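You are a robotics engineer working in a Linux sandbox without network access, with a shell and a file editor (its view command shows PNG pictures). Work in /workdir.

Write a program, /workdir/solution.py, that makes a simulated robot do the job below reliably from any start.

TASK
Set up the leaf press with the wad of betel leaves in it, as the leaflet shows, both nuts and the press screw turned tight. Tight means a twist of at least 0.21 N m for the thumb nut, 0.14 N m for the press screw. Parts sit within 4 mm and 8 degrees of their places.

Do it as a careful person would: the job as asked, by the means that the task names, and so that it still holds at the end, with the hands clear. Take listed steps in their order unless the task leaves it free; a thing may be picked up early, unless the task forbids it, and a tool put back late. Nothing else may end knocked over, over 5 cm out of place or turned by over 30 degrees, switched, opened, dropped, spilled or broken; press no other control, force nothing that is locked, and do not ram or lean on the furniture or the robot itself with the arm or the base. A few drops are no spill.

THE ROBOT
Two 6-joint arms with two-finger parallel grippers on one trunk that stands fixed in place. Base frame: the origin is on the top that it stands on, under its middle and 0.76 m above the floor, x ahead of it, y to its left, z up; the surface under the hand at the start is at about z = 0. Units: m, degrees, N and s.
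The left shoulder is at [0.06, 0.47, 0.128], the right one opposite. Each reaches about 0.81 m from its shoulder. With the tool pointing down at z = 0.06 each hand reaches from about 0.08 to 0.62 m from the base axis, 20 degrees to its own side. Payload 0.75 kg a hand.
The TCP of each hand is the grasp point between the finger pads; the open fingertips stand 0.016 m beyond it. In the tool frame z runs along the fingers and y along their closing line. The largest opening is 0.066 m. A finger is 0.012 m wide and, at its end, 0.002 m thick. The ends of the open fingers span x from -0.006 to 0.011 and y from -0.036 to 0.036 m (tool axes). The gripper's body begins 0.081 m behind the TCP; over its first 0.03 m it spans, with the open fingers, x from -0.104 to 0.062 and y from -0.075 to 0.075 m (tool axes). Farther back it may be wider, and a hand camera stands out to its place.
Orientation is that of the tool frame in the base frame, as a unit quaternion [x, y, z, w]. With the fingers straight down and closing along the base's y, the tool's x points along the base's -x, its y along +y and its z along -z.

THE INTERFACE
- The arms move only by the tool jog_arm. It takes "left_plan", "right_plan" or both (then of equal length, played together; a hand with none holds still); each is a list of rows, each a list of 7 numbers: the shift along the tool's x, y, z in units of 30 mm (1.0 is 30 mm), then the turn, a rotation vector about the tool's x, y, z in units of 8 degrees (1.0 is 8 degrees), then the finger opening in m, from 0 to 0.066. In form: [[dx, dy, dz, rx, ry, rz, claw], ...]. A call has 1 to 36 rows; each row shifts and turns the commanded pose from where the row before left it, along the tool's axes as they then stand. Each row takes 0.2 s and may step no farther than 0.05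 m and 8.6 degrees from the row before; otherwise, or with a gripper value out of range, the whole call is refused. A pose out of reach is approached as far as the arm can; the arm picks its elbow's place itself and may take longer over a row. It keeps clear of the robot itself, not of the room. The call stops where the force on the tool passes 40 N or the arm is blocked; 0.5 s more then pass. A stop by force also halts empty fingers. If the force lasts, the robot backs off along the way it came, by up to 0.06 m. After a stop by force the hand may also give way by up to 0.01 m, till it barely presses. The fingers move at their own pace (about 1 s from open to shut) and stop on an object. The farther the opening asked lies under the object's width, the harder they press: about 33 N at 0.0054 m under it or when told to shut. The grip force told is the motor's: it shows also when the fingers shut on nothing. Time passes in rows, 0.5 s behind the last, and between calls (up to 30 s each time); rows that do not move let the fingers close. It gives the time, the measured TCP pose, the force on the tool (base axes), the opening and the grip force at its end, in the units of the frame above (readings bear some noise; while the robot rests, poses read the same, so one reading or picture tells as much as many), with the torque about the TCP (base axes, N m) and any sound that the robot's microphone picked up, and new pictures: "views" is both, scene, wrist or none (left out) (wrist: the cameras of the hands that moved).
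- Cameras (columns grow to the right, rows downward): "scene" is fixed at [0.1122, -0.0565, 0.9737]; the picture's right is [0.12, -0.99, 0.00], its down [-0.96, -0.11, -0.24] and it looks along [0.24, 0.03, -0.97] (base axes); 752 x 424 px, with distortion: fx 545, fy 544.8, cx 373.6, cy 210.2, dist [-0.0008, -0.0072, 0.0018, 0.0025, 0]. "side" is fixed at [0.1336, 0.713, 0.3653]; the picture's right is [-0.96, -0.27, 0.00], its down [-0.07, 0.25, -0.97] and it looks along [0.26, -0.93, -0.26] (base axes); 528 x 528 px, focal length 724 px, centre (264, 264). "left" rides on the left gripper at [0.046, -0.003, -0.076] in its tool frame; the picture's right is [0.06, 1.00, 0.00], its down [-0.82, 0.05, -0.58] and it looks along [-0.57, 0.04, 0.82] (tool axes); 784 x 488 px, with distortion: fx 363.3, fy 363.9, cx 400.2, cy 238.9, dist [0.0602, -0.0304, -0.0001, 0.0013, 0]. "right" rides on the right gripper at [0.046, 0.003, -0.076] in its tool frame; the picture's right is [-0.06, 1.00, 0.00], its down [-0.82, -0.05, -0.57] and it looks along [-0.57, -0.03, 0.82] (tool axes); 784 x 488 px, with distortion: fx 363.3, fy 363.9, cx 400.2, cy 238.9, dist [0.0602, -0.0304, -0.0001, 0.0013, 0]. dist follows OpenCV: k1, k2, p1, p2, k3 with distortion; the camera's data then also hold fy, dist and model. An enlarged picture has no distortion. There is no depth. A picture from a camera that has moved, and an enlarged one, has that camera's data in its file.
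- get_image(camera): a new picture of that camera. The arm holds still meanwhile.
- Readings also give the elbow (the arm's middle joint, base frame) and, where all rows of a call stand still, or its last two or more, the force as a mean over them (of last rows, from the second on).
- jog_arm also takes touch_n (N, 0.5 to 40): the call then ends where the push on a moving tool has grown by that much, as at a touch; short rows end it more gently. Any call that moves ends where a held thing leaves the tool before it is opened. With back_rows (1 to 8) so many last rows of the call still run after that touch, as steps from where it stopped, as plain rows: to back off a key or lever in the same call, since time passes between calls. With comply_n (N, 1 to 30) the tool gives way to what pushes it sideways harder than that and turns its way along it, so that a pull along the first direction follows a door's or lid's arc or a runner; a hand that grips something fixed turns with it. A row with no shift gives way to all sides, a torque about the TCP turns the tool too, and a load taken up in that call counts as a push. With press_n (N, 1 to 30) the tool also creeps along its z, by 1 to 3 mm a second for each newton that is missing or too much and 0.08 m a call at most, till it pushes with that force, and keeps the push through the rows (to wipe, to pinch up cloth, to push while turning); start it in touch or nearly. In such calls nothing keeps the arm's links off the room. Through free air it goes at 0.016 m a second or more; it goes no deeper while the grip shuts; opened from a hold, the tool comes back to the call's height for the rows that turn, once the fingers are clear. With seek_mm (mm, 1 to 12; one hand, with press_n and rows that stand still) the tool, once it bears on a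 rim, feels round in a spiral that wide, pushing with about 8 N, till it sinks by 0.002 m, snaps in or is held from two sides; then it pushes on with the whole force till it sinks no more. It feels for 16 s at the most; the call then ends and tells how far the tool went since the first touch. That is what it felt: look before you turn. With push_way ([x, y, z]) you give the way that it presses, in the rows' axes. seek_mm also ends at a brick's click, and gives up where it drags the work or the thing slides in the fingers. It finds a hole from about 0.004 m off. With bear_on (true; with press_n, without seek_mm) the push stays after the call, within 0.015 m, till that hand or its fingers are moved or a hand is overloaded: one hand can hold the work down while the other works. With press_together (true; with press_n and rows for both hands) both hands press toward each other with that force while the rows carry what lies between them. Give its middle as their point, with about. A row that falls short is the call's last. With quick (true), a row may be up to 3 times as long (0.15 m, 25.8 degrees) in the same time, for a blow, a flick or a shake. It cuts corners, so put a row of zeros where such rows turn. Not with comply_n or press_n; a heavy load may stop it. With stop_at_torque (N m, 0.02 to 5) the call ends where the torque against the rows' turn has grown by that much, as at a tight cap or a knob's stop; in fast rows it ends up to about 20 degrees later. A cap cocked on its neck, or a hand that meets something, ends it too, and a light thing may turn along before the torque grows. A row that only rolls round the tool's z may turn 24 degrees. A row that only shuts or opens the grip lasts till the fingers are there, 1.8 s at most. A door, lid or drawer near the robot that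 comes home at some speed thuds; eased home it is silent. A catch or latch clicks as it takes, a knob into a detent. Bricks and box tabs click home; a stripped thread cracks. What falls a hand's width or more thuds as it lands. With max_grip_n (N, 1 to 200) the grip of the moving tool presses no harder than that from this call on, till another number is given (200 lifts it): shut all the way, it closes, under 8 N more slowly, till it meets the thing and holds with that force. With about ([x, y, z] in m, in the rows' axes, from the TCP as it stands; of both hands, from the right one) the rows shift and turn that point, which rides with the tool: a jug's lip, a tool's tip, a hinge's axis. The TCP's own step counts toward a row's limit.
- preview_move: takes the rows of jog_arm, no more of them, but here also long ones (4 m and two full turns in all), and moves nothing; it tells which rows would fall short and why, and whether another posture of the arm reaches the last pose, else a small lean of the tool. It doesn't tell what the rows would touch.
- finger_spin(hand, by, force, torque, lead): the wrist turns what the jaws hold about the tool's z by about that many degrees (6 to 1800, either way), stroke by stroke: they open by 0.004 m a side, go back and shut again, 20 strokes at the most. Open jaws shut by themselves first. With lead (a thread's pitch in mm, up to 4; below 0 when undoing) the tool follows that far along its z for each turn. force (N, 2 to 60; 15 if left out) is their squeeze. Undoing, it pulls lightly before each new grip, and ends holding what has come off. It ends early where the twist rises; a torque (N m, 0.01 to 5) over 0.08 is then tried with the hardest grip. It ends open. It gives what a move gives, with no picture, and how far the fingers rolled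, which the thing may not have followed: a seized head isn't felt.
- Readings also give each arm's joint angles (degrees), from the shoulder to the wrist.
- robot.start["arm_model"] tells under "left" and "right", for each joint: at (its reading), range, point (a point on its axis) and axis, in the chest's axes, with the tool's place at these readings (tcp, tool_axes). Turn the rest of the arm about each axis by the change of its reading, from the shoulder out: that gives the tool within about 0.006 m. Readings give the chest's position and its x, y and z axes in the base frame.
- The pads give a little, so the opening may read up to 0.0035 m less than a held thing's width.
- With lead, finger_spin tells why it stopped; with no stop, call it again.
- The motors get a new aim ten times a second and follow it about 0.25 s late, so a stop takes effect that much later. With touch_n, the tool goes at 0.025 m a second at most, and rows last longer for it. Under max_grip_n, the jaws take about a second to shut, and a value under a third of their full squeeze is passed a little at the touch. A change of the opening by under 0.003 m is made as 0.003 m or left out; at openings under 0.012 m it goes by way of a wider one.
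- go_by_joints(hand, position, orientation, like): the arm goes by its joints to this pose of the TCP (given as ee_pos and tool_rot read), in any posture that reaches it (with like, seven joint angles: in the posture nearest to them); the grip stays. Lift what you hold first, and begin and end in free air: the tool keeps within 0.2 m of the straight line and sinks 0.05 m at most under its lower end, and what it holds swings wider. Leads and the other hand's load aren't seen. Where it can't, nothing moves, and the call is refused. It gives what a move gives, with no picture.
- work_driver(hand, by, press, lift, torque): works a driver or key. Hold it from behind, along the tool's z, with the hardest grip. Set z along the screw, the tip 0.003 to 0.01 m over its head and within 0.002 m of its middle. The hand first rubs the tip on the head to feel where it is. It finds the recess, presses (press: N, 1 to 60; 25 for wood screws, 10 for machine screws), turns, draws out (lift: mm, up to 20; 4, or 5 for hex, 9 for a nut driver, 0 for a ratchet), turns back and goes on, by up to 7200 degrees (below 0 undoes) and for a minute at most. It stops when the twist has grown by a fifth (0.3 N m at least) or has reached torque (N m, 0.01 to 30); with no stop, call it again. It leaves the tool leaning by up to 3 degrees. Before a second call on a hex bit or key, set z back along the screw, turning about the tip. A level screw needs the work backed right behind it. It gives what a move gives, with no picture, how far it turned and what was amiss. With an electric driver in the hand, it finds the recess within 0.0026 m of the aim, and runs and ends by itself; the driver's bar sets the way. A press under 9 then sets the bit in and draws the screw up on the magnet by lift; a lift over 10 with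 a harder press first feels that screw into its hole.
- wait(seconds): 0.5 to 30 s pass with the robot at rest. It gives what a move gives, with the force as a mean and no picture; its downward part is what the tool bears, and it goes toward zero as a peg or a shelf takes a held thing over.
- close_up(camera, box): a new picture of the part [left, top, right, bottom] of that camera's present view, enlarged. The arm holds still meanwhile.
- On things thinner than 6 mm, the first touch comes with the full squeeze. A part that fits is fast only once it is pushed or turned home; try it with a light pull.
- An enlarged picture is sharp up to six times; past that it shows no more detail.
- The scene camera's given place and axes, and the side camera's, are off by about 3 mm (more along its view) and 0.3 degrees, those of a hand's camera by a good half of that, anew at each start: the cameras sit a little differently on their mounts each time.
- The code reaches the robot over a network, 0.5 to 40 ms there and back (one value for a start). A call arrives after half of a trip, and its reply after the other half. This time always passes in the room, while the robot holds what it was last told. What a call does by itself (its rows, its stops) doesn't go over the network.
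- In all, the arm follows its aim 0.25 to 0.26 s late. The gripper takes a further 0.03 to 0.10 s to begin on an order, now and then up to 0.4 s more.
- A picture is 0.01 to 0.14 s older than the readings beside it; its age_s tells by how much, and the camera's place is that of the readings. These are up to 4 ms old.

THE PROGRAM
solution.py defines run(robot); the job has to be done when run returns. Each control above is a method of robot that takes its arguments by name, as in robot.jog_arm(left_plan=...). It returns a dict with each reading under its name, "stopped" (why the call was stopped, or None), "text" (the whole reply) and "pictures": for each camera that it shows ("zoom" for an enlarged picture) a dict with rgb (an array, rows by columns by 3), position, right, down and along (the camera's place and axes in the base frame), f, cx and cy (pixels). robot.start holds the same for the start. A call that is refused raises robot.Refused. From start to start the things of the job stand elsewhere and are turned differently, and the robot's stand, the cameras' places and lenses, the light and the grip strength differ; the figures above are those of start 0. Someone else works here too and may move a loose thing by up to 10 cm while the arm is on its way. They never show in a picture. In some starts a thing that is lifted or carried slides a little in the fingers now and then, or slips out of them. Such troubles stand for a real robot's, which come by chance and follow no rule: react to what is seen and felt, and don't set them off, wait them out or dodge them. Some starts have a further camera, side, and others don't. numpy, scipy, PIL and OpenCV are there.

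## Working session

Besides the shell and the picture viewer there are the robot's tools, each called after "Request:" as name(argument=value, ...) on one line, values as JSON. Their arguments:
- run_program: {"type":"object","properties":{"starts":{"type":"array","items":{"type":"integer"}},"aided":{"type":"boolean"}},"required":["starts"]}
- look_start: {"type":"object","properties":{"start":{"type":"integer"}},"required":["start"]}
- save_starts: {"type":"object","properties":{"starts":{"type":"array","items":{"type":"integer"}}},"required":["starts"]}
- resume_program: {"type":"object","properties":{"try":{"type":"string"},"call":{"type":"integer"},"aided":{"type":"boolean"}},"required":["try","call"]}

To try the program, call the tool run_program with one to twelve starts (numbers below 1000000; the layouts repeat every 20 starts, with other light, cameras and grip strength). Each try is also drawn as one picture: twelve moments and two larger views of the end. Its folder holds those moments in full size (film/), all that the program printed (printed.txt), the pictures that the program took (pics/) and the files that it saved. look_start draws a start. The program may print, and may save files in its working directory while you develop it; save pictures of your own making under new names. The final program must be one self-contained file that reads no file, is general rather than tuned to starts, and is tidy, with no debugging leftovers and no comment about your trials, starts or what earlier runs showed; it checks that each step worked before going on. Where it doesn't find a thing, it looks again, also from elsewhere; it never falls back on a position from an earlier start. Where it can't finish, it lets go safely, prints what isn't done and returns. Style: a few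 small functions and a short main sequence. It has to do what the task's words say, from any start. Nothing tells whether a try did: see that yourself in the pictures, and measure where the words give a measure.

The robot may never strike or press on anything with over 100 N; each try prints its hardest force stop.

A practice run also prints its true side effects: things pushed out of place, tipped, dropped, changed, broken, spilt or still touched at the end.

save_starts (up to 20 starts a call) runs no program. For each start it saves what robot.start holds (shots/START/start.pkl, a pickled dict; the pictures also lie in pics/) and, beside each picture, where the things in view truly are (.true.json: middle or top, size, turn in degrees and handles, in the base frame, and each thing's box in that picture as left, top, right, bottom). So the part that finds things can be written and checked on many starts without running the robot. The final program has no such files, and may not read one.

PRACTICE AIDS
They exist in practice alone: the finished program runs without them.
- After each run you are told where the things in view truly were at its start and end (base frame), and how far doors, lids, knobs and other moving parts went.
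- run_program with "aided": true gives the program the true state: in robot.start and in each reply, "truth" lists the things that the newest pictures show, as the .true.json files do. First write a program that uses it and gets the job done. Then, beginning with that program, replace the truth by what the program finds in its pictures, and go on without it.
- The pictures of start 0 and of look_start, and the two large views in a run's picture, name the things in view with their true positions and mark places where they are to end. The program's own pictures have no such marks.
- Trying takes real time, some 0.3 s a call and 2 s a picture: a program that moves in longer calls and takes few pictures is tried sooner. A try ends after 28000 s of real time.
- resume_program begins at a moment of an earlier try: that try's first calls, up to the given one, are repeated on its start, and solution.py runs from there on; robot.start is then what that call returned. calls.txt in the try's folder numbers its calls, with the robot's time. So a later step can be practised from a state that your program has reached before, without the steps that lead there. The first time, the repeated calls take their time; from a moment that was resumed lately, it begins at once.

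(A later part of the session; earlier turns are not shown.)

```bash
cd /workdir && cat src/g_arm.py src/h_plan.py
```

```text
DOWN = np.diag([-1.0, 1.0, -1.0])
OPEN = 0.066
POLE = np.array([-0.03, 0.0])
SAG = np.radians([0, -0.3, 0.1, 0, 0, 0])
FRICTION = np.radians([0.22, 0.6, 0.55, 0.15, 0.25, 0.25])
SLACK = np.radians([0.035, 0.08, 0.1, 0.08, 0.1, 0.2])
PACE = 1 / np.radians([3.5, 3, 5, 7, 7, 8])


class Trouble(Exception):
    """A step didn't work."""


class Moved(Trouble):
    """The frame or a board isn't where it was."""


class Arm:
    """One arm. Poses are true ones in the cloth's frame; the joints' own errors are learnt from the hand's pictures."""

    def __init__(self, robot, side):
        self.robot, self.side = robot, side
        chest = pose(np.array(robot.start["chest axes"], float).T, robot.start["chest position"])
        self.told = self.true = Linkage(apply(chest, robot.start["arm_model"][side]["point"][1]))
        self.doubt = np.diag(np.square([0.02, 0.02, 0.02, 0.06, 0.06, 0.04, 0.01, 0.008, 0.004, 0.006, 0.006, 0.001, 0.001, 0.002]))
        self.claw, self.lead, self.held, self.placed = OPEN, SAG, None, False
        self.take(robot.start)
        self.aim = self.seen_at = self.q
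        self.lens = View(robot.start["pictures"][side])
        self.eye = self.calibrate(self.lens)

    def take(self, reply):
        get = lambda key: reply[f"{self.side}_{key}"]
        self.read = pose(Rotation.from_quat(get("tool_rot")).as_matrix(), get("ee_pos"))
        self.q, self.width, self.reply = self.told.solve(self.read), get("grip_width"), reply
        self.force, self.twist = np.array(get("ft_force")), -self.read[:3, 2] @ get("moment")
        return reply

    @property
    def tool(self):
        return self.true.forward(self.q)

    def calibrate(self, view):
        """The camera's pose on the hand, from the fingers in its picture."""
        view.T = inv(self.read) @ view.told
        fingers = Fingers(self.width)
        tries = [fit(fingers, pose(p=(x, y, 0)), [view], [0.002] * 3 + [0.003] * 3, (0.001, 0.0005, 0.0003, 0.0002), about=np.eye(4))
                 for x in (-0.003, 0, 0.003) for y in (-0.002, 0, 0.002)]
        return inv(max(tries, key=lambda t: t[1])[0]) @ view.T

    def look(self, cloth):
        """A picture of the hand's camera, placed by the cloth in it; the arm learns where it truly is."""
        view = View(self.robot.get_image(camera=self.side)["pictures"][self.side], self.lens.white)
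        fingers = Fingers(self.width)
        for piece in fingers.both(Fingers.WEDGE) + fingers.both(Fingers.ROOT):
            view.cover(piece, 3, self.eye)
        clear = view.free.copy()
        if self.held:
            for piece in self.held.shape.pieces:
                view.cover(apply(self.held.in_hand, piece), 8, self.eye)
        self.placed |= self.learn(cloth, view)
        view.free, view.T = clear, self.tool @ self.eye
        return view

    def learn(self, cloth, view):
        """Corrects the arm's errors by the cloth in the picture, unless that is too little to outweigh what is known."""
        self.doubt[:6, :6] += np.eye(6) * (0.0004 + 0.0006 * np.abs(self.q - self.seen_at).max()) ** 2
        self.seen_at, start = self.q, self.true.errors
        camera = lambda errors: Linkage(self.told.shoulder, errors).forward(self.q) @ self.eye
        J = np.array([gap(camera(start + 1e-5 * e), camera(start)) * 1e5 for e in np.eye(len(start))]).T
        expected = J @ self.doubt @ J.T
        for rough in (False, True)[int(np.trace(expected[:3, :3]) > 0.004 ** 2):]:
            found = cloth.locate(view, camera(start), rough)
            if found:
                T, noise, count = found
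                weight, off = np.linalg.inv(expected + noise + np.diag([0.0001] * 3 + [0.0004] * 3) ** 2), gap(T, camera(start))
                if count >= (25 if rough else 10) and off @ weight @ off < 40 + count:
                    gain, errors = self.doubt @ J.T @ weight, start
                    for _ in range(3):
                        errors = start + gain @ (gap(T, camera(errors)) + J @ (errors - start))
                    self.true, self.doubt = Linkage(self.told.shoulder, errors), self.doubt - gain @ J @ self.doubt
                    return True
        return False

    def rows_to(self, aim):
        """The rows that take the commanded pose to that of these joint angles."""
        start = self.told.forward(self.aim)
        move, self.aim = gap(self.told.forward(aim), start), aim
        n = 1 + int(max(np.linalg.norm(move[:3]) / 0.048, np.degrees(np.linalg.norm(move[3:])) / 8.4))
        axes = [rot(move[3:] * i / n) @ start[:3, :3] for i in range(n)]
        return [[*(move[:3] @ R / n / 0.03), *(np.degrees(move[3:] @ R) / n / 8), self.claw] for R in axes]

    def still(self, n):
        return [[0] * 6 + [self.claw]] * n

    def play(self, rows, may_stop=False, **options):
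        """Runs the rows and tells whether they were stopped. Trouble where they shouldn't be, or the part has left the fingers."""
        for i in range(0, len(rows), 36):
            plan = [[float(v) for v in row] for row in rows[i:i + 36]]
            stopped = self.take(self.robot.jog_arm(**{self.side + "_plan": plan}, **options))["stopped"]
            short = any("out of reach" in key for key in self.reply)
            if stopped or "press_n" in options:
                self.aim, self.lead = self.q, np.zeros(6)
            elif short:
                self.aim = self.q + self.lead
            if self.held and (self.width < 0.004 or "left the tool" in str(stopped)):
                self.held, lost = None, self.held
                raise Trouble(f"the {lost.kind} left the fingers")
            if short or (stopped and not may_stop):
                raise Trouble(stopped or f"the {self.side} arm falls short")
        return bool(stopped)

    def follow(self, path, rest=1):
        """Goes through these joint angles. Each joint's aim leads it by what its friction holds back,
        and by what it fell short of in the last move."""
        at, short, rows = self.q, self.aim - self.q - self.lead, []
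        for q in np.clip(path, *Linkage.LIMITS):
            moves = abs(q - at) > SLACK
            self.lead = np.where(moves, SAG + FRICTION * np.sign(q - at), self.lead)
            at = np.where(moves, q, at)
            rows += self.rows_to(at + self.lead + short)
        self.play(rows + self.still(rest))

    def roll(self, angle, rest=0, pace=24, **options):
        """Turns the last joint alone, by at most pace degrees a row."""
        n = 1 + int(abs(np.degrees(angle)) / pace)
        self.aim = self.aim + angle * np.eye(6)[5]
        return self.play([[0] * 5 + [np.degrees(angle) / n / 8, self.claw]] * n + self.still(rest), **options)

    def go(self, goal, step=0.01):
        """Goes straight to goal, or as far as the arm stretches."""
        start = self.tool
        move = gap(self.toward(start, goal), start)
        n = 1 + int(max(np.linalg.norm(move[:3]) / step, np.linalg.norm(move[3:]) / (8 * step)))
        self.follow([self.true.solve(nudge(start, move * i / n)) for i in range(1, n + 1)])

    def toward(self, start, goal):
        """The last pose on the line from start to goal that the arm reaches."""
        line = (nudge(start, gap(goal, start) * share) for share in np.linspace(1, 0, 11))
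        return next((T for T in line if self.strain(T) < np.inf), start)

    def ease(self, goal, way=-UP, point=(0, 0, 0.02), within=1, steer=0.8):
        """Feels its way in small steps till the point of the tool is at its place in goal, or till the hand bears on something.
        Where it arrives too far to the side, it takes a new run-up. Gives how much of the way is left."""
        free, left, point, run_ups = max(2, -self.force @ way), np.inf, pose(p=point), 2
        for _ in range(25):
            miss, before, push = gap(goal @ point, self.tool @ point), left, -self.force @ way
            left = miss[:3] @ way
            miss[:3] -= way * left
            moving = before - left > 0.0008
            if push > free + (5 if moving else 3.2):
                break
            free += 0.25 * moving * (push - free)
            step = np.clip(0.7 * left, 0.0015, 0.006)
            if left < 0.001:
                if not run_ups or max(np.linalg.norm(miss[:3]), -left / 2) < within:
                    break
                step, run_ups = left - 0.005, run_ups - 1
            self.follow([self.true.solve(nudge(self.tool @ point, steer * miss + np.r_[way * step, 0, 0, 0]) @ inv(point))], 0)
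        return left

    def seek(self):
        """Presses down lightly and feels round for the hole."""
        self.relax()
        self.play(self.still(4), may_stop=True, press_n=6, seek_mm=4, push_way=[float(v) for v in -self.tool[2, :3]])

    def relax(self):
        """Takes the push off whatever the hand touches."""
        self.lead = SAG
        self.play(self.rows_to(self.q + self.lead))

    def fingers(self, opening, force=None):
        self.claw = float(np.clip(opening, 0, OPEN))
        self.play(self.still(4), **({"max_grip_n": force} if force else {}))

    @property
    def parking(self):
        return downward(0, (0.25, self.told.shoulder[1], 0.27))

    def cloud(self):
        hand = hand_points(max(self.claw, self.width))
        return np.vstack([hand, apply(self.held.in_hand, self.held.shape.points)]) if self.held else hand

    def cramped(self, T):
        """Whether the arm at this pose comes too near the camera's post or its own base."""
        base, wrist, shares = self.told.shoulder, apply(T, -self.true.hand), np.array([[0], [0.25], [0.5], [1]])
        arm, hand = wrist + shares * (base - wrist), wrist + shares * (T[:3, 3] - wrist)
        return near(POLE, 0.125)(np.vstack([arm, hand])).any() or near(base, 0.18)(hand).any()

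    def strain(self, T):
        """How awkward a pose is for the arm; infinite out of reach."""
        spare = np.degrees(self.true.spare(self.true.solve(T)))
        if (spare < (2, 1, 4, 3, 1, 3)).any() or self.cramped(T):
            return np.inf
        return (np.clip(1 - spare / (20, 10, 35, 20, 12, 25), 0, 1) ** 2).sum() * 2 + 1 + T[2, 2]

    def travel(self, goal, room):
        """Goes to goal by the shortest of some ways that keeps well clear of everything."""
        cloud, start, end = self.cloud(), self.q, self.true.solve(goal)
        raised = lambda q, a: np.clip(q + np.radians(a) * np.array([0, -1, 0.3, 0, 0.7 * np.cos(q[3]), 0]), *Linkage.LIMITS)
        rng = np.random.default_rng(0)
        ways = [[start, raised(start, a), raised(end, b), end] for a in (0, 5, 10, 18, 28) for b in (0, 5, 10, 18, 28)]
        ways += [[start, raised(start, a), raised((start + end) / 2 + rng.normal(0, 0.3, 6), 20), raised(end, a), end] for a in (0, 5, 12) * 20]
        length = lambda way: np.linalg.norm(np.diff(way, axis=0)[:, :3], axis=1).sum()
        least, best = 25, None
        for way in sorted(ways, key=length):
            path, cost = joint_line(way), length(way)
            for q in np.vstack([np.linspace(a, b, 4)[1:] for a, b in zip([start, *path], path)]):
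                if cost > least:
                    break
                T = self.true.forward(q)
                cost += room.risk(apply(T, cloud)) + 2 * self.cramped(T)
            if cost < least:
                least, best = cost, path
        if best is None:
            raise Trouble(f"the {self.side} arm finds no clear way")
        self.lead = self.aim - self.q
        self.follow(best, 2)


def joint_line(way):
    """Joint angles through these corners, a row's worth apart."""
    return np.vstack([between(a * PACE, b * PACE, 1)[1:] / PACE for a, b in zip(way, way[1:]) if (a != b).any()] or way[-1:])


def close_up(robot, camera, view, point, radius):
    middle = view.project(np.asarray(point, float))
    half = view.K[0, 0] * radius / np.linalg.norm(view.eye - point)
    size = np.array(view.rgb.shape[1::-1])
    half = np.minimum(max(half, size[1] / 12) * size / size[1], size / 2)
    if np.any(middle < 0) or np.any(middle > size):
        return None
    middle = np.clip(middle, half, size - half)
    box = [int(v) for v in (*(middle - half), *(middle + half))]
    return View(robot.close_up(camera=camera, box=box)["pictures"]["zoom"], view.white)


def downward(yaw, p):
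    """The tool pointing down; at yaw 0 its camera looks along the base's x."""
    return pose(rot(UP * yaw) @ DOWN, p)
PADS, TIPS = 0.003, 0.0169  # the middle of the pads along the tool's x, and the finger ends along its z
SIGHT = np.array([-0.47, 0, 0.88])  # from the hand's camera to the pads
TURNING = (45, -45, 60, -60, 75, -75, 90, -90, 105, -105, 120, -120, 135, -135)
# kind: the squeeze, and its grips: the width there, the fingers' opening round that, the height on the part's axis,
# how far the finger ends go past that, and the leans of the tool from the axis
GRIPS = {
    "beaker": (15, [(0.058, 0.066, 0.046, 0.005, (0, 15, -15)), (0.058, 0.066, 0.026, 0.006, TURNING)]),
    "basket": (15, [(0.0486, 0.06, 0.043, 0.006, (0, 15, -15)), (0.0486, 0.06, 0.018, 0.006, TURNING[6:]), (0.0486, 0.06, 0.041, 0.005, TURNING[:6])]),
    "wad": (1.2, [(0.033, 0.048, 0.011, 0.0035, (0, 15, -15)), (0.033, 0.048, 0.009, 0.004, TURNING[:8])]),
    "piston": (10, [(0.016, 0.032, 0.039, 0.007, (0, 15, -15, 30, -30)), (0.016, 0.032, 0.027, 0.005, TURNING)]),
    "crossbar": (30, [(0.03, 0.042, 0.0055, 0.0025, (0, 15, -15, 25, -25))]),
    "nut": (19, [(0.027, 0.04, 0.009, 0.005, (0, 6, -6, 20, -20, 35, -35)), (0.027, 0.04, 0.009, 0.004, TURNING)]),
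    "screw": (22, [(0.04, 0.057, 0.054, 0.01, (0, 6, -6, 20, -20)), (0.04, 0.057, 0.054, 0.008, TURNING),
                   (0.012, 0.028, 0.01, 0.007, TURNING[10:] + (150, -150))]),
}
# kind: how far it goes down its thread, the thread's pitch, and the twist that is asked for
THREADS = {"nut": (0.0065, 0.00125, 0.21), "screw": (0.01, 0.00175, 0.14)}


class Thing:
    """T: its pose, None while it is held or not found. views: the hand's pictures that last showed it.
    not_at: spots where it was looked for in vain. askew: it may lie tilted without showing it."""

    def __init__(self, kind):
        self.kind, self.shape = kind, SHAPES[kind]
        self.T = self.in_hand = self.seat = None
        self.views, self.not_at, self.seated, self.askew = [], [], False, False

    @property
    def points(self):
        return apply(self.T, self.shape.points)

    @property
    def middle(self):
        return apply(self.T, self.shape.middle)

    def spins(self, T):
        """The turns about its own axis that leave the part at T as it is, the first with its y axis level."""
        if self.kind == "crossbar":
            return np.array([0, np.pi])
        return np.arctan2(T[2, 1], T[2, 0]) + (SPINS if abs(T[2, 2]) > 0.5 else SPINS[::12])


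class Place:
    """A pose for a part, on a host or on the table. rim: how high over it the part may meet an edge.
    floor: how high over it the finger ends have to stay. snug: it leaves the part next to no play."""

    def __init__(self, local, host=None, rim=0.0, floor=-1.0, snug=False):
        self.local, self.host, self.rim, self.floor, self.snug, self.misses = local, host, rim, floor, snug, 0

    @property
    def T(self):
        return self.host.T @ self.local if self.host else self.local

    def fall(self, grasp):
        """From how high a part in this grasp has to be let go."""
        return max(0.025 * abs(grasp.T[2, 1]) * grasp.rolled, self.floor - apply(grasp.T, grasp.hand)[:, 2].min())


class Grasp:
    """The tool's pose T in a part's frame, the hand's points as it opens there, and what speaks against this grasp.
    The camera should see a threaded part from the side, and the wad falls straightest from upright fingers."""

    def __init__(self, kind, T, width, opening, cost=0):
        self.T, self.width, self.opening, self.cost, self.hand = T, width, opening, cost, hand_points(opening)
        self.lean, self.rolled = np.degrees(np.arccos(np.clip(-T[2, 2], -1, 1))), abs(T[2, 1]) > 0.14
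        self.may_seat = not self.rolled and self.lean < (100 if kind in THREADS else 35)
        self.cost += 6 * max(0, abs(T[2, :3] @ SIGHT) - 0.8) * (kind in THREADS) + (kind == "wad") * (self.lean > 5)


def grasps(kind):
    """The tool leans about its closing line and, to take a bar that lies askew by its edges, rolls.
    Low parts may be taken less deep, and the bar off its middle."""
    ways = [(0, 0, lean, *grip) for *grip, leans in GRIPS[kind][1] for lean in leans]
    if kind == "crossbar":
        ways += [(0, side * roll, 0, 0.03, opening, 0.0055, depth) for side in (1, -1) for roll, opening, depth in
                 ((12, 0.042, 0.0045), (20, 0.042, 0.0045), (30, 0.04, 0.006), (40, 0.038, 0.0085), (48, 0.036, 0.0105))]
        ways = [(x, *way[1:]) for way in ways for x in (0, 0.02, -0.02)]
    return [Grasp(kind, pose(rot([np.radians(roll), 0, 0]) @ turn_y(np.radians(lean)) @ DOWN, (x, 0, height)) @ pose(p=(-PADS, 0, depth - less - TIPS)),
                  width, opening, 40 * abs(x) + 400 * less + 0.3 * (0 < abs(lean) < 10) + 0.03 * abs(roll))
            for x, roll, lean, width, opening, height, depth in ways for less in (0, 0.0025)[:1 + (kind in ("crossbar", "nut"))]]


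def held_grasp(arm):
    return Grasp(arm.held.kind, inv(arm.held.in_hand), arm.width, arm.width + 0.012)


def effort(arm, room, hand, tool, lift):
    """How hard it is to work at this tool pose, and to leave it backward or upward; infinite where it can't be done."""
    cost = arm.strain(tool)
    if cost == np.inf or arm.strain(backed(tool, 0.015)) == np.inf:
        return np.inf
    P = apply(tool, hand)
    margin = min(room.clearance(P), room.clearance(P - 0.02 * tool[:3, 2]))
    return max(cost, arm.strain(lifted(tool, lift))) + (np.inf, 2.5, 0.8, 0.2, 0)[margin] + 25 * room.trespass(P)


def best_spin(arm, grasp, room, thing, place=None, lift=0.03):
    """The effort of taking the part with this grasp, or of leaving it at the place, and the part's easiest turn for that."""
    if place is thing.seat and not grasp.may_seat:
        return np.inf, 0
    T, lift = (lifted(place.T, place.fall(grasp)), max(0, place.rim - place.fall(grasp)) + 0.012) if place else (thing.T, lift)
    tools = [(spun(T, angle) @ grasp.T, angle) for angle in thing.spins(T)]
    return min((effort(arm, room, grasp.hand, tool, lift) + 0.05 * abs(arm.true.solve(tool) - arm.q).max(), angle) for tool, angle in tools)


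def stands(room, kind):
    """Free level places to set a part down on, upright and lying, the roomiest first."""
    tall = cv2.distanceTransform((room.height < 0.01).astype(np.uint8), cv2.DIST_L2, 3) * room.STEP
    spots = np.array([(x, y, 0) for x in np.arange(0.1, room.far - 0.03, 0.015) for y in np.arange(room.sides[0] + 0.04, room.sides[1] - 0.04, 0.015)])
    spots = spots[np.argsort(0.15 * abs(spots[:, 1]) - np.minimum(tall[room.cells(spots)], 0.09))]
    stances = [(0, yaw) for yaw in (SPINS[:12:3] if kind == "crossbar" else SPINS[:int(kind != "screw")])]
    stances += [(LOOKS[kind][3][0], yaw) for yaw in SPINS[::3] if kind != "crossbar"]
    places = []
    for angle, yaw in stances:
        T, taken = resting(kind, angle, yaw, np.zeros(3)), []
        P = apply(T, SHAPES[kind].points[::3])
        for spot in spots:
            if len(taken) < (4 if angle or kind == "crossbar" else 8) and all(np.linalg.norm(spot - other) > 0.08 for other in taken):
                low, high = room.ground(P * 1.15 + spot)
                if high < min(0.009, low + 0.001) and room.clearance(P + spot + UP * 0.012) == 4:
                    taken.append(spot)
                    places.append(Place(pose(T[:3, :3], T[:3, 3] + spot + UP * high)))
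    return places


def route(arms, room, thing):
    """The first move of the easiest way for the part to its seat, straight or with new grasps at stops on the table:
    the arm, its grasp, and the place to bring the part to."""
    efforts = lambda holds, places: np.array([[best_spin(*hold, room, thing, place)[0] for hold in holds] for place in places])
    holds = [(arm, grasp) for grasp in grasps(thing.kind) for arm in arms]
    first = [(arm, held_grasp(arm)) for arm in arms if arm.held] or holds
    costs = np.array([grasp.cost for _, grasp in holds])
    taking = efforts(holds, [None])[0] + costs if first is holds else 0
    places = [thing.seat]
    total = taking + efforts(first, places)
    if total.min() > 2.5 or thing.askew:
        places += stands(room, thing.kind)
        table = efforts(holds, places)
        hops = (table[:, None] + table[None] + costs).min(axis=2) + 2
        onward = np.r_[0, hops[1:, 0]]
        for _ in range(2):
            onward = np.minimum(onward, (hops + onward).min(axis=1))
        total = taking + (table if first is holds else efforts(first, places)) + onward[:, None]
        total[0] += 50 * thing.askew
    if total.min() == np.inf:
        raise Trouble(f"no way to bring the {thing.kind} to its place")
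    place, hold = np.unravel_index(total.argmin(), total.shape)
    return *first[hold], places[place]


def viewpoint(arm, room, point, distance, unlike=()):
    """A clear tool pose from which the hand's camera sees the point, from another side than the views in unlike."""
    options, cloud = [], arm.cloud()
    for yaw in SPINS:
        for far, lean in ((1, 0), (1, -0.3), (1, 0.3), (1.15, 0.15), (1.3, 0), (1.3, 0.35), (1.7, 0), (1.7, 0.35), (1.7, -0.35)):
            R = turn_z(yaw) @ turn_y(-lean) @ DOWN
            way = R @ arm.eye[:3, 2]
            T = pose(R, point - way * distance * far - R @ arm.eye[:3, 3])
            same = max([way @ unit(point - view.eye) for view in unlike], default=0)
            cost = arm.strain(T) + 2 * far + 0.2 * abs(arm.true.solve(T) - arm.q).max() + 15 * max(0, same - 0.85)
            options.append((cost, len(options), T))
    for cost, _, T in sorted(options):
        P = apply(T, cloud)
        if cost < np.inf and P[:, 2].min() > 0.068 and room.clearance(P, 0.025) == 4 and room.in_sight(apply(T, arm.eye[:3, 3]), point):
            return T
    return None
```

```bash
cd /workdir && cat src/i_bench.py src/j_job.py
```

```text
# the least scores of a fit to a thing on the table, and to one in the fingers
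FOUND = {"blue board": 0.22, "teal board": 0.22, "frame": 0.22, "crossbar": 0.3, "basket": 0.32, "beaker": 0.33, "piston": 0.27,
         "wad": 0.2, "screw": 0.26, "nut": 0.4}
HELD = {"crossbar": 0.3, "basket": 0.27, "beaker": 0.24, "piston": 0.18, "wad": 0.13, "screw": 0.3, "nut": 0.35}
SLEEVE = (0.075, 0, 0.034)
GRIPPED = np.array([0.002, 0.002, 0.0001, 0.02, 0.02, 0.03])
SLID = np.array([0.003, 0.001, 0.003, 0.03, 0.12, 0.03])
SIDEWAYS = np.array([0.003, 0.003, 1e-4, 1e-4, 1e-4, 1e-4])


class Bench:
    """The robot at its table, and what it knows of the things there. One arm is busy at a time; the other is parked."""

    def __init__(self, robot):
        self.robot, self.arms = robot, [Arm(robot, side) for side in ("left", "right")]
        self.boards = [Thing("blue board"), Thing("teal board")]
        self.frame = Thing("frame")
        self.parts = [Thing(kind) for kind in ("crossbar", "basket", "beaker", "piston", "wad", "screw", "nut", "nut")]
        self.busy = self.scene = self.first = self.cloth = None

    def known(self, without=None):
        return [thing for thing in [*self.boards, self.frame, *self.parts] if thing.T is not None and thing is not without]

    def room(self, without=None):
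        return Room(self.known(without), self.cloth.dishes if self.cloth else np.zeros((0, 2)))

    def around(self, thing):
        """The shapes and poses of what may hide the thing."""
        others = [(other.shape, other.T) for other in self.known(thing) if other not in self.boards]
        return others + [(arm.held.shape, arm.tool @ arm.held.in_hand) for arm in self.arms if arm.held]

    def shift(self, thing, T):
        """Notes a new pose; what is seated goes along with the frame."""
        for part in self.parts:
            if part.seated and thing is self.frame:
                part.T = T @ inv(thing.T) @ part.T
        thing.T = T

    def begin(self):
        for arm in self.arms:
            arm.follow(joint_line([arm.q, arm.true.solve(arm.parking)]))
        self.survey()
        for part in self.parts:
            part.T = next(iter(self.search(part, self.scene, self.room().between_boards, fallen=False)), None)
        self.first, self.cloth = self.scene[0], Cloth(self.scene, self.known())

    def survey(self):
        """Takes the scene camera's pictures with both arms parked, and finds the boards and the frame in them."""
        self.use(None)
        for _ in range(3):
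            whole = View(self.robot.get_image(camera="scene")["pictures"]["scene"], self.first and self.first.white)
            pieces = [close_up(self.robot, "scene", whole, np.array([x, y, 0]), 0.135) for x in (0.2, 0.42) for y in (-0.22, 0, 0.22)]
            self.scene = [whole] + [view for view in pieces if view]
            if all([self.place(thing) for thing in (*self.boards, self.frame)]):
                return
        raise Trouble("the frame and the boards aren't to be seen")

    def place(self, thing):
        """Finds a board or the frame in the scene camera's pictures. A pose that they bear out stays, as the hands' are sharper."""
        if thing.T is not None:
            T, score, _ = best_fit(thing.kind, [thing.T], self.scene[1:], self.around(thing))
            if score > FOUND[thing.kind] and np.linalg.norm(apply(T, thing.shape.points) - thing.points, axis=1).max() < 0.008:
                return True
        T = find_board(thing.kind, self.scene[1:]) if thing in self.boards else next(iter(self.search(thing, self.scene, least=1)), None)
        if T is not None:
            self.shift(thing, spun(T, np.pi) if thing is self.frame and thing.T is not None and T[:3, 0] @ thing.T[:3, 0] < 0 else T)
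        return thing.T is not None

    def candidates(self, thing, views, where, fallen=True, count=4):
        """Groups of poses that the thing may have in these pictures from one eye, away from the other parts."""
        taken = [part.middle for part in self.parts if part.T is not None and thing not in (part, self.frame)] + thing.not_at
        taken += [apply(self.boards[1].T, SLEEVE)] if thing.kind == "nut" else []
        eye = views[0].eye

        def allowed(P):
            rays, ok = unit(P - eye), where(P) & ~np.any([near(arm.told.shoulder, 0.14)(P) for arm in self.arms], axis=0)
            if thing.kind == "crossbar":
                ok &= (abs(apply(inv(self.frame.T), P)[..., :2]) > self.frame.shape.boxes[0, 1, :2]).any(axis=-1)
            for spot in taken:
                ok &= rays @ unit(spot - eye) < np.cos(0.016 / np.linalg.norm(spot - eye))
            return ok
        return guesses(thing.kind, views, allowed, count, fallen)

    def search(self, thing, views, where=near(UP, 1), fallen=True, least=0.65):
        """The poses at which something looks like the thing in these pictures from one eye, the likeliest first."""
        found, room = [], thing in self.parts and self.room(thing)
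        for tries in self.candidates(thing, views, where, fallen):
            middle = apply(tries[0], thing.shape.middle)
            sharp = [view for border in (120, 60, 20) for view in views[1:] if view.shows(middle, border)][:1]
            T, score, sight = best_fit(thing.kind, tries, sharp or views[:1], self.around(thing))
            score *= min(1, sight / 0.6) * (0.7 if views[1:] and not sharp else 1)
            if score > least * FOUND[thing.kind] and (not room or room.bears(apply(T, thing.shape.points), 0.012)):
                found.append((score, T))
        return [T for _, T in sorted(found, key=lambda result: -result[0])]

    def use(self, arm):
        """Parks the other arm. An arm learns from high up where it truly is before it goes near anything."""
        if self.busy not in (None, arm):
            self.busy.travel(self.busy.parking, self.room())
        self.busy, views = arm, []
        for x in (0.15, 0.3, 0.1, 0.4, 0.2) if arm else ():
            if not arm.placed:
                views += self.look_at(np.array([x, self.frame.T[1, 3], 0]), 0.4, views)
        if arm and not arm.placed:
            raise Trouble(f"the {arm.side} hand's camera finds no bearings")

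    def look_at(self, point, distance, unlike=()):
        """The busy hand's picture of the point, in a list that is empty where it can't get one."""
        room = self.room()
        T = viewpoint(self.busy, room, point, distance, unlike)
        if T is None:
            return []
        self.busy.travel(T, room)
        return [self.busy.look(self.cloth)]

    def look_round(self, point, distance, count):
        """Pictures of the point from several sides, by the nearer hand if it can."""
        for arm in sorted(self.arms, key=lambda arm: abs(arm.told.shoulder[1] - point[1]) - 0.12 * (arm is self.busy)):
            self.use(arm)
            views = []
            for _ in range(count):
                views += self.look_at(point, distance, views)
            if views:
                return views
        return []

    def confirm(self, thing, views):
        """Fits a thing again where it was. False where these pictures should show it there and don't."""
        fixed = thing.seated or thing not in self.parts
        T, score, sight = best_fit(thing.kind, [thing.T], views, self.around(thing), ON_TABLE if fixed else LOOSE)
        slight = fixed and np.linalg.norm(apply(T, thing.shape.points) - thing.points, axis=1).max() < 0.004
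        if score > FOUND[thing.kind] and sight > (0.08 if slight else 0.3):
            self.shift(thing, T)
        return score > 0.65 * FOUND[thing.kind] or sight < 0.5

    def sight(self, place, view):
        """Fits the place's host again, and for a thread the stud or the hole itself."""
        for host in dict.fromkeys([self.frame, place.host]):
            if not self.confirm(host, [view]):
                raise Moved(f"the {host.kind} has moved")
        if self.busy.held.kind in THREADS:
            mouth = Detail(host.shape, place.local[:3, 3] + UP * place.rim)
            T, found, _ = fit(mouth, host.T, [view], SIDEWAYS, (0.001, 0.0005, 0.0003, 0.0002), self.around(host))
            if found > 0.3:
                self.shift(host, T)

    def inspect(self, part):
        """Finds the part's exact pose near where it is thought to be, and checks on its neighbours. False if it isn't there."""
        spot, room, results = part.middle, self.room(part), []
        views = self.look_round(np.r_[spot[:2], part.points[:, 2].max()], 0.17, 2)
        if views:
            groups = [[part.T], fallen_poses(part.kind, spot + UP, spot)]
            groups += [tries for view in views for tries in self.candidates(part, [view], near(spot, 0.05), count=1)]
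            results = [best_fit(part.kind, tries, views, self.around(part)) for tries in groups]
        T, score, _ = max((r for r in results if room.bears(apply(r[0], part.shape.points), 0.007)), key=lambda r: r[1], default=(None, 0, 0))
        part.T, part.views, part.not_at = (T, views, []) if score > FOUND[part.kind] else (None, [], part.not_at + [spot])
        for thing in self.known(part) if views else ():
            if not thing.seated and np.linalg.norm(thing.middle - spot) < 0.17 and not self.confirm(thing, views):
                if thing not in self.parts:
                    raise Moved(f"the {thing.kind} has moved")
                thing.T = next(iter(self.search(thing, views[-1:], near(thing.middle, 0.12), least=1.1)), thing.T)
        return part.T is not None

    def sightings(self, part):
        """Poses that the part may have: where it was, where the scene has changed, in its seat, elsewhere between the boards,
        and wherever else the hands' cameras show something like it."""
        yield part.T
        self.survey()
        changed, room = changes(self.scene[0], self.first), self.room()
        fresh = self.search(part, self.scene, changed)
        yield from fresh[:1] + [part.seat.T] + fresh[1:5]
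        yield from self.search(part, self.scene, room.between_boards)[:3]
        for y in np.linspace(*room.sides, 4):
            for x in (0.15, 0.3, 0.45):
                for view in self.look_round(np.array([x, y, 0]), 0.28, 1):
                    yield from self.search(part, [view], lambda P: changed(P) | room.between_boards(P), least=1)[:1]

    def find(self, part):
        """Makes sure of the part's pose."""
        for part.T in self.sightings(part):
            if part.T is None or any(np.linalg.norm(part.middle - spot) < 0.012 for spot in part.not_at):
                part.T = None
            elif self.inspect(part):
                return
        part.not_at = []
        raise Trouble(f"the {part.kind} isn't to be found")

    def check_hand(self, carried=True):
        """A picture of the busy hand, by which the part's pose in its fingers is fitted anew.
        One picture tells little of the depth, so that is kept unless the part shows to have slid."""
        arm, part = self.busy, self.busy.held
        view = arm.look(self.cloth)
        own = copy.copy(view)
        own.T = arm.eye

        def slid(shifts, turns):
            pivot, turns = pose(p=(PADS, 0, 0.01)), (0,) if part.kind == "wad" else turns
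            return best_fit(part.kind, [nudge(pivot, np.r_[x, 0, z, 0, a, 0]) @ inv(pivot) @ part.in_hand
                                        for x, z in shifts for a in turns], [own], spread=SLID)
        T, score, _ = slid([(0, 0), (0, 0.004)], (0, 0.2, -0.2))
        seen = [unit(apply(place, part.shape.middle) - own.eye) for place in (T, part.in_hand)]
        if score < 1.3 * HELD[part.kind]:
            T, score, _ = slid([(x, z) for x in (0, 0.005, -0.005) for z in (0, 0.005, -0.005, 0.01)], np.linspace(-0.75, 0.75, 7))
        elif not carried or (np.linalg.norm(seen[0] - seen[1]) < 0.012 and np.linalg.norm(gap(T, part.in_hand)[3:]) < 0.06):
            T = best_fit(part.kind, [part.in_hand], [own], spread=GRIPPED)[0]
        if score > HELD[part.kind]:
            part.in_hand = T
        else:
            part.askew = True
        return view
STROKE = np.radians(142)
WRIST_FRICTION = 0.14
ON_THREAD = np.array([0.002, 0.002, 0.001, 0.01, 0.01, 0.01])
PROBES = 0.0012 * np.array([(0, 0, 0), (0, 1, 0), (0, -1, 0), (1, 0, 0), (-1, 0, 0)])


def approach(bench, arm, part, grasp, lift=0.03):
    """Brings the open hand up to the part and makes sure that it is still there. Gives the tool's pose for the grasp."""
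    bench.use(arm)
    spin, was = best_spin(arm, grasp, bench.room(part), part, lift=lift)[1], part.middle
    tool, arm.claw = spun(part.T, spin) @ grasp.T, grasp.opening
    arm.travel(arm.toward(tool, backed(tool, 0.035)), bench.room())
    view, others = arm.look(bench.cloth), bench.around(part)
    T, score, _ = best_fit(part.kind, [part.T], [view], others)
    if score < 0.55 * FOUND[part.kind] or np.linalg.norm(np.cross(apply(T, part.shape.middle) - was, unit(was - view.eye))) > 0.005:
        raise Trouble(f"the {part.kind} isn't where it was")
    part.T = refit(part.kind, part.T, part.views + [view], LOOSE, (0.0008, 0.0004, 0.0003), others)[0]
    return spun(part.T, spin) @ grasp.T


def clasp(arm, part, grasp, tool, force=None):
    """Feels its way to this tool pose and shuts the fingers on the part."""
    if arm.ease(tool, way=tool[:3, 2], within=0.0013) > 0.003:
        raise Trouble(f"the fingers don't get round the {part.kind}")
    arm.relax()
    arm.fingers(0, force or GRIPS[part.kind][0])
    if abs(arm.width - grasp.width) > 0.006:
        raise Trouble(f"the fingers missed the {part.kind}")


def pick(bench, part):
    room = bench.room(part)
    part.askew = part.kind == "wad" and np.ptp(room.ground(part.points)) > 0.003
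    arm, grasp, _ = route(bench.arms, room, part)
    tool = approach(bench, arm, part, grasp)
    clasp(arm, part, grasp, tool)
    arm.held, part.in_hand, part.T = part, inv(pose(tool[:3, :3], arm.tool[:3, 3])) @ part.T, None
    bench.check_hand(carried=False)
    arm.go(lifted(arm.tool, 0.05))


def watch(bench, place):
    """A picture of the held part near its place. Trouble where it has slid so far that its way has to be planned anew."""
    part = bench.busy.held
    before, view = part.in_hand, bench.check_hand()
    slide = np.linalg.norm(part.in_hand - before, axis=0)
    if slide[2] > 0.1 or slide[3] > 0.005 or (part.askew and place is part.seat):
        raise Trouble(f"the {part.kind} has slid in the fingers")
    return view


def down(arm, T, height, **how):
    """Feels its way with the held part to this height over the pose T, and gives the height that it has got to."""
    return arm.ease(lifted(T, height) @ inv(arm.held.in_hand), point=arm.held.in_hand[:3, 3], **how) + height


def sink(arm, place, T, steer=0.8):
    """Lets the held part down into its place. False where it stays on the rim."""
    fall, entry = place.fall(held_grasp(arm)), place.rim - 0.004
    if entry > max(fall, 0.003) and down(arm, T, entry, steer=steer) > entry + 0.0025:
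        return False
    bears = place.snug or not place.host
    return down(arm, T, fall or (-0.004 if bears else -0.0015), steer=steer / 4 if bears and not fall else steer) < max(fall + 0.0025, 0.55 * place.rim)


def lower(bench, arm, place):
    """Brings the held part over the place, lines it up by the hand's pictures and lowers it till it bears.
    After each miss it aims a little to another side."""
    bench.use(arm)
    part = arm.held
    spin = best_spin(arm, held_grasp(arm), bench.room(), part, place)[1]
    target = lambda: spun(place.T @ pose(p=PROBES[place.misses % len(PROBES)]), spin)
    arm.travel(arm.toward(*(lifted(target(), place.rim + height) @ inv(part.in_hand) for height in (0, 0.028))), bench.room())
    view = watch(bench, place)
    if place.host:
        bench.sight(place, view)
    down(arm, target(), place.rim + 0.012)
    watch(bench, place)
    down(arm, target(), place.rim + 0.003, within=0.001 if place.host else 0.003)
    went_in = sink(arm, place, target()) or not place.host
    if not went_in and part.kind == "crossbar":
        arm.seek()
        went_in = sink(arm, place, target(), steer=0)
    if went_in and place.snug:
        bench.check_hand()
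        went_in = gap(arm.tool @ part.in_hand, place.T)[2] < 0.55 * place.rim and (arm.tool @ part.in_hand)[2, 2] > np.cos(0.15)
    if not went_in:
        place.misses += 1
        raise Trouble(f"the {part.kind} doesn't go in")


def put(bench, arm, place):
    """Sets the held part down at the place. The fingers part by a hair first, so that it stays upright."""
    part = arm.held
    lower(bench, arm, place)
    arm.relax()
    arm.held, part.T = None, place.T
    for wider in (0.0035, 0.0065):
        arm.fingers(arm.width + wider)
    arm.go(backed(arm.tool, 0.035))


def wrench(arm, twist):
    """Turns on in small steps till the wrist bears well over this twist. False if the fingers slip or the part turns on."""
    start = arm.tool
    for _ in range(14):
        arm.roll(np.radians(2), rest=2)
        if arm.twist > 1.25 * twist + WRIST_FRICTION:
            return True
        if np.linalg.norm(gap(arm.tool, start)[:3]) > 0.003:
            break
    return False


def turning_hold(bench, part):
    """The arm and the grasp from above that suit best to turn the part."""
    room = bench.room(part)
    holds = [(arm, grasp) for grasp in grasps(part.kind) if grasp.lean < 10 for arm in bench.arms]
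    efforts = [best_spin(arm, grasp, room, part, lift=0)[0] + grasp.cost + 0.1 * grasp.lean for arm, grasp in holds]
    if min(efforts) == np.inf:
        raise Trouble(f"no hand can turn the {part.kind}")
    return holds[np.argmin(efforts)]


def tighten(bench, part):
    """Runs a nut or the screw down its thread with the wrist's axis on its own, stroke by stroke.
    Where it meets resistance, takes it deep between the pads with the hardest grip, and pulls it tight."""
    (arm, grasp), (_, pitch, twist) = turning_hold(bench, part), THREADS[part.kind]
    axis, start = approach(bench, arm, part, grasp, lift=0) @ pose(p=(PADS, 0, 0)), part.middle

    def grip(angle, offset, force=None):
        arm.roll(angle - arm.q[5], rest=1)
        part.T = best_fit(part.kind, [part.T], [arm.look(bench.cloth)], bench.around(part), ON_THREAD)[0]
        tool = spun(pose(axis[:3, :3], axis[:3, 3] + part.middle - start), angle - arm.true.solve(axis)[5])
        clasp(arm, part, grasp, tool @ pose(p=offset), force)

    def release():
        arm.relax()
        arm.fingers(grasp.opening)

    for _ in range(14):
        grip(-STROKE, (-0.0005, 0, 0))
        stopped = arm.roll(2 * STROKE, pace=8, may_stop=True, stop_at_torque=0.1)
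        part.T = lifted(part.T, -pitch * (arm.q[5] + STROKE) / (2 * np.pi))
        release()
        if stopped:
            grip(arm.q[5] - np.radians(15), (-PADS, 0, 0.002), 200)
            tight = wrench(arm, twist)
            release()
            if tight:
                return arm.go(backed(arm.tool, 0.035))
    raise Trouble(f"the {part.kind} doesn't come tight")


def sits(bench, part):
    """Looks whether the part is where it belongs in the end: the wad anywhere in the basket, a nut or the screw well down its thread."""
    travel = THREADS.get(part.kind, [0])[0]
    home = lambda: lifted(part.seat.T, -travel)
    views = [bench.busy.look(bench.cloth)] + bench.look_round(apply(home(), 2 * part.shape.middle), 0.2, 1)
    if not bench.confirm(bench.frame, views):
        raise Moved("the frame has moved")
    tries = [lifted(home(), height) for height in np.arange(0, travel + 0.001, 0.003)]
    T, score, _ = best_fit(part.kind, tries, views, bench.around(part), ON_THREAD if travel else LOOSE)
    off, slack = gap(T, home())[:3], (0.015, 0.015) if part.kind == "wad" else (0.006, max(0.004, 0.6 * travel))
    part.seated = score > 0.55 * FOUND[part.kind] and np.all([np.linalg.norm(off[:2]), abs(off[2])] < np.array(slack)) and T[2, 2] > np.cos(0.14)
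    part.T = nudge(home(), np.r_[off[:2], 0, 0, 0, 0]) if part.seated else part.T
    return part.seated


def move(bench, part):
    """One move of the part toward its seat."""
    if not any(arm.held for arm in bench.arms):
        bench.find(part)
        off = part.middle - apply(part.seat.T, part.shape.middle)
        there = np.linalg.norm(off[:2]) < 0.006 and part.T[2, 2] > 0.95 and -0.025 < off[2] < 0.012
        if there and part.kind in THREADS:
            tighten(bench, part)
            if not sits(bench, part):
                raise Trouble(f"the {part.kind} is tight before it is down")
        elif part.kind == "wad" and np.linalg.norm(off) < 0.016:
            part.seated = True
        if part.seated or (there and sits(bench, part)):
            return
        pick(bench, part)
    arm, _, place = route(bench.arms, bench.room(), part)
    put(bench, arm, place)
    if place is part.seat and part.kind not in THREADS:
        sits(bench, part)


def back_off(bench):
    """Gets the busy hand clear of whatever it is at, with empty fingers opened."""
    arm = bench.busy
    if arm:
        arm.relax()
        if not arm.held:
            arm.fingers(max(arm.claw, arm.width + 0.01))
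        arm.go(lifted(arm.tool, 0.05) if arm.held else backed(arm.tool, 0.05))


def mount(bench, part):
    """Brings the part to its seat, and tries again where a move doesn't work."""
    troubles, last = [], None
    for _ in range(20):
        try:
            if last:
                back_off(bench)
            if isinstance(last, Moved):
                bench.survey()
            last = None
            move(bench, part)
        except Trouble as trouble:
            last = trouble
            troubles.append(str(trouble))
            if troubles.count(str(trouble)) == len(PROBES):
                raise
            print(f"Trying again: {trouble}.")
        if part.seated:
            return
    raise Trouble(f"the {part.kind} can't be brought to its seat")


def withdraw(bench):
    """Sets down what is held and parks the hands."""
    back_off(bench)
    for arm in bench.arms:
        if arm.held:
            room, grasp = bench.room(), held_grasp(arm)
            put(bench, arm, min(stands(room, arm.held.kind), key=lambda place: best_spin(arm, grasp, room, arm.held, place)[0]))
    bench.use(None)


def steps(bench):
    """The parts in the leaflet's order, each with its seat. A nut's and the screw's is the start of the thread."""
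    crossbar, basket, beaker, piston, wad, screw, nut, other_nut = bench.parts
    beaker.seat = Place(pose(p=(0, 0, 0.016)), bench.frame, rim=0.005)
    basket.seat = Place(pose(p=(0, 0, 0.0385)), bench.frame, rim=0.03)
    wad.seat = Place(pose(p=(0, 0, 0.002)), basket, rim=0.047, floor=0.049)
    piston.seat = Place(pose(p=(0, 0, 0.0197)), basket, rim=0.029)
    crossbar.seat = Place(pose(p=(0, 0, 0.117)), bench.frame, rim=0.026, snug=True)
    nut.seat = Place(pose(p=(-0.062, 0, 0.134)), bench.frame, rim=0.009, snug=True)
    other_nut.seat = Place(pose(p=(0.062, 0, 0.134)), bench.frame, rim=0.009, snug=True)
    screw.seat = Place(pose(), crossbar, rim=0.014, snug=True)
    return [beaker, basket, wad, piston, crossbar, nut, other_nut, screw]


def run(robot):
    bench = Bench(robot)
    parts = steps(bench)
    try:
        bench.begin()
        for part in parts:
            mount(bench, part)
    except Trouble as trouble:
        print(f"Stopped: {trouble}. Not done: " + ", ".join(part.kind for part in parts if not part.seated))
    for _ in range(3):
        try:
            return withdraw(bench)
        except Trouble as trouble:
            print(f"The hands aren't parked yet: {trouble}.")
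```

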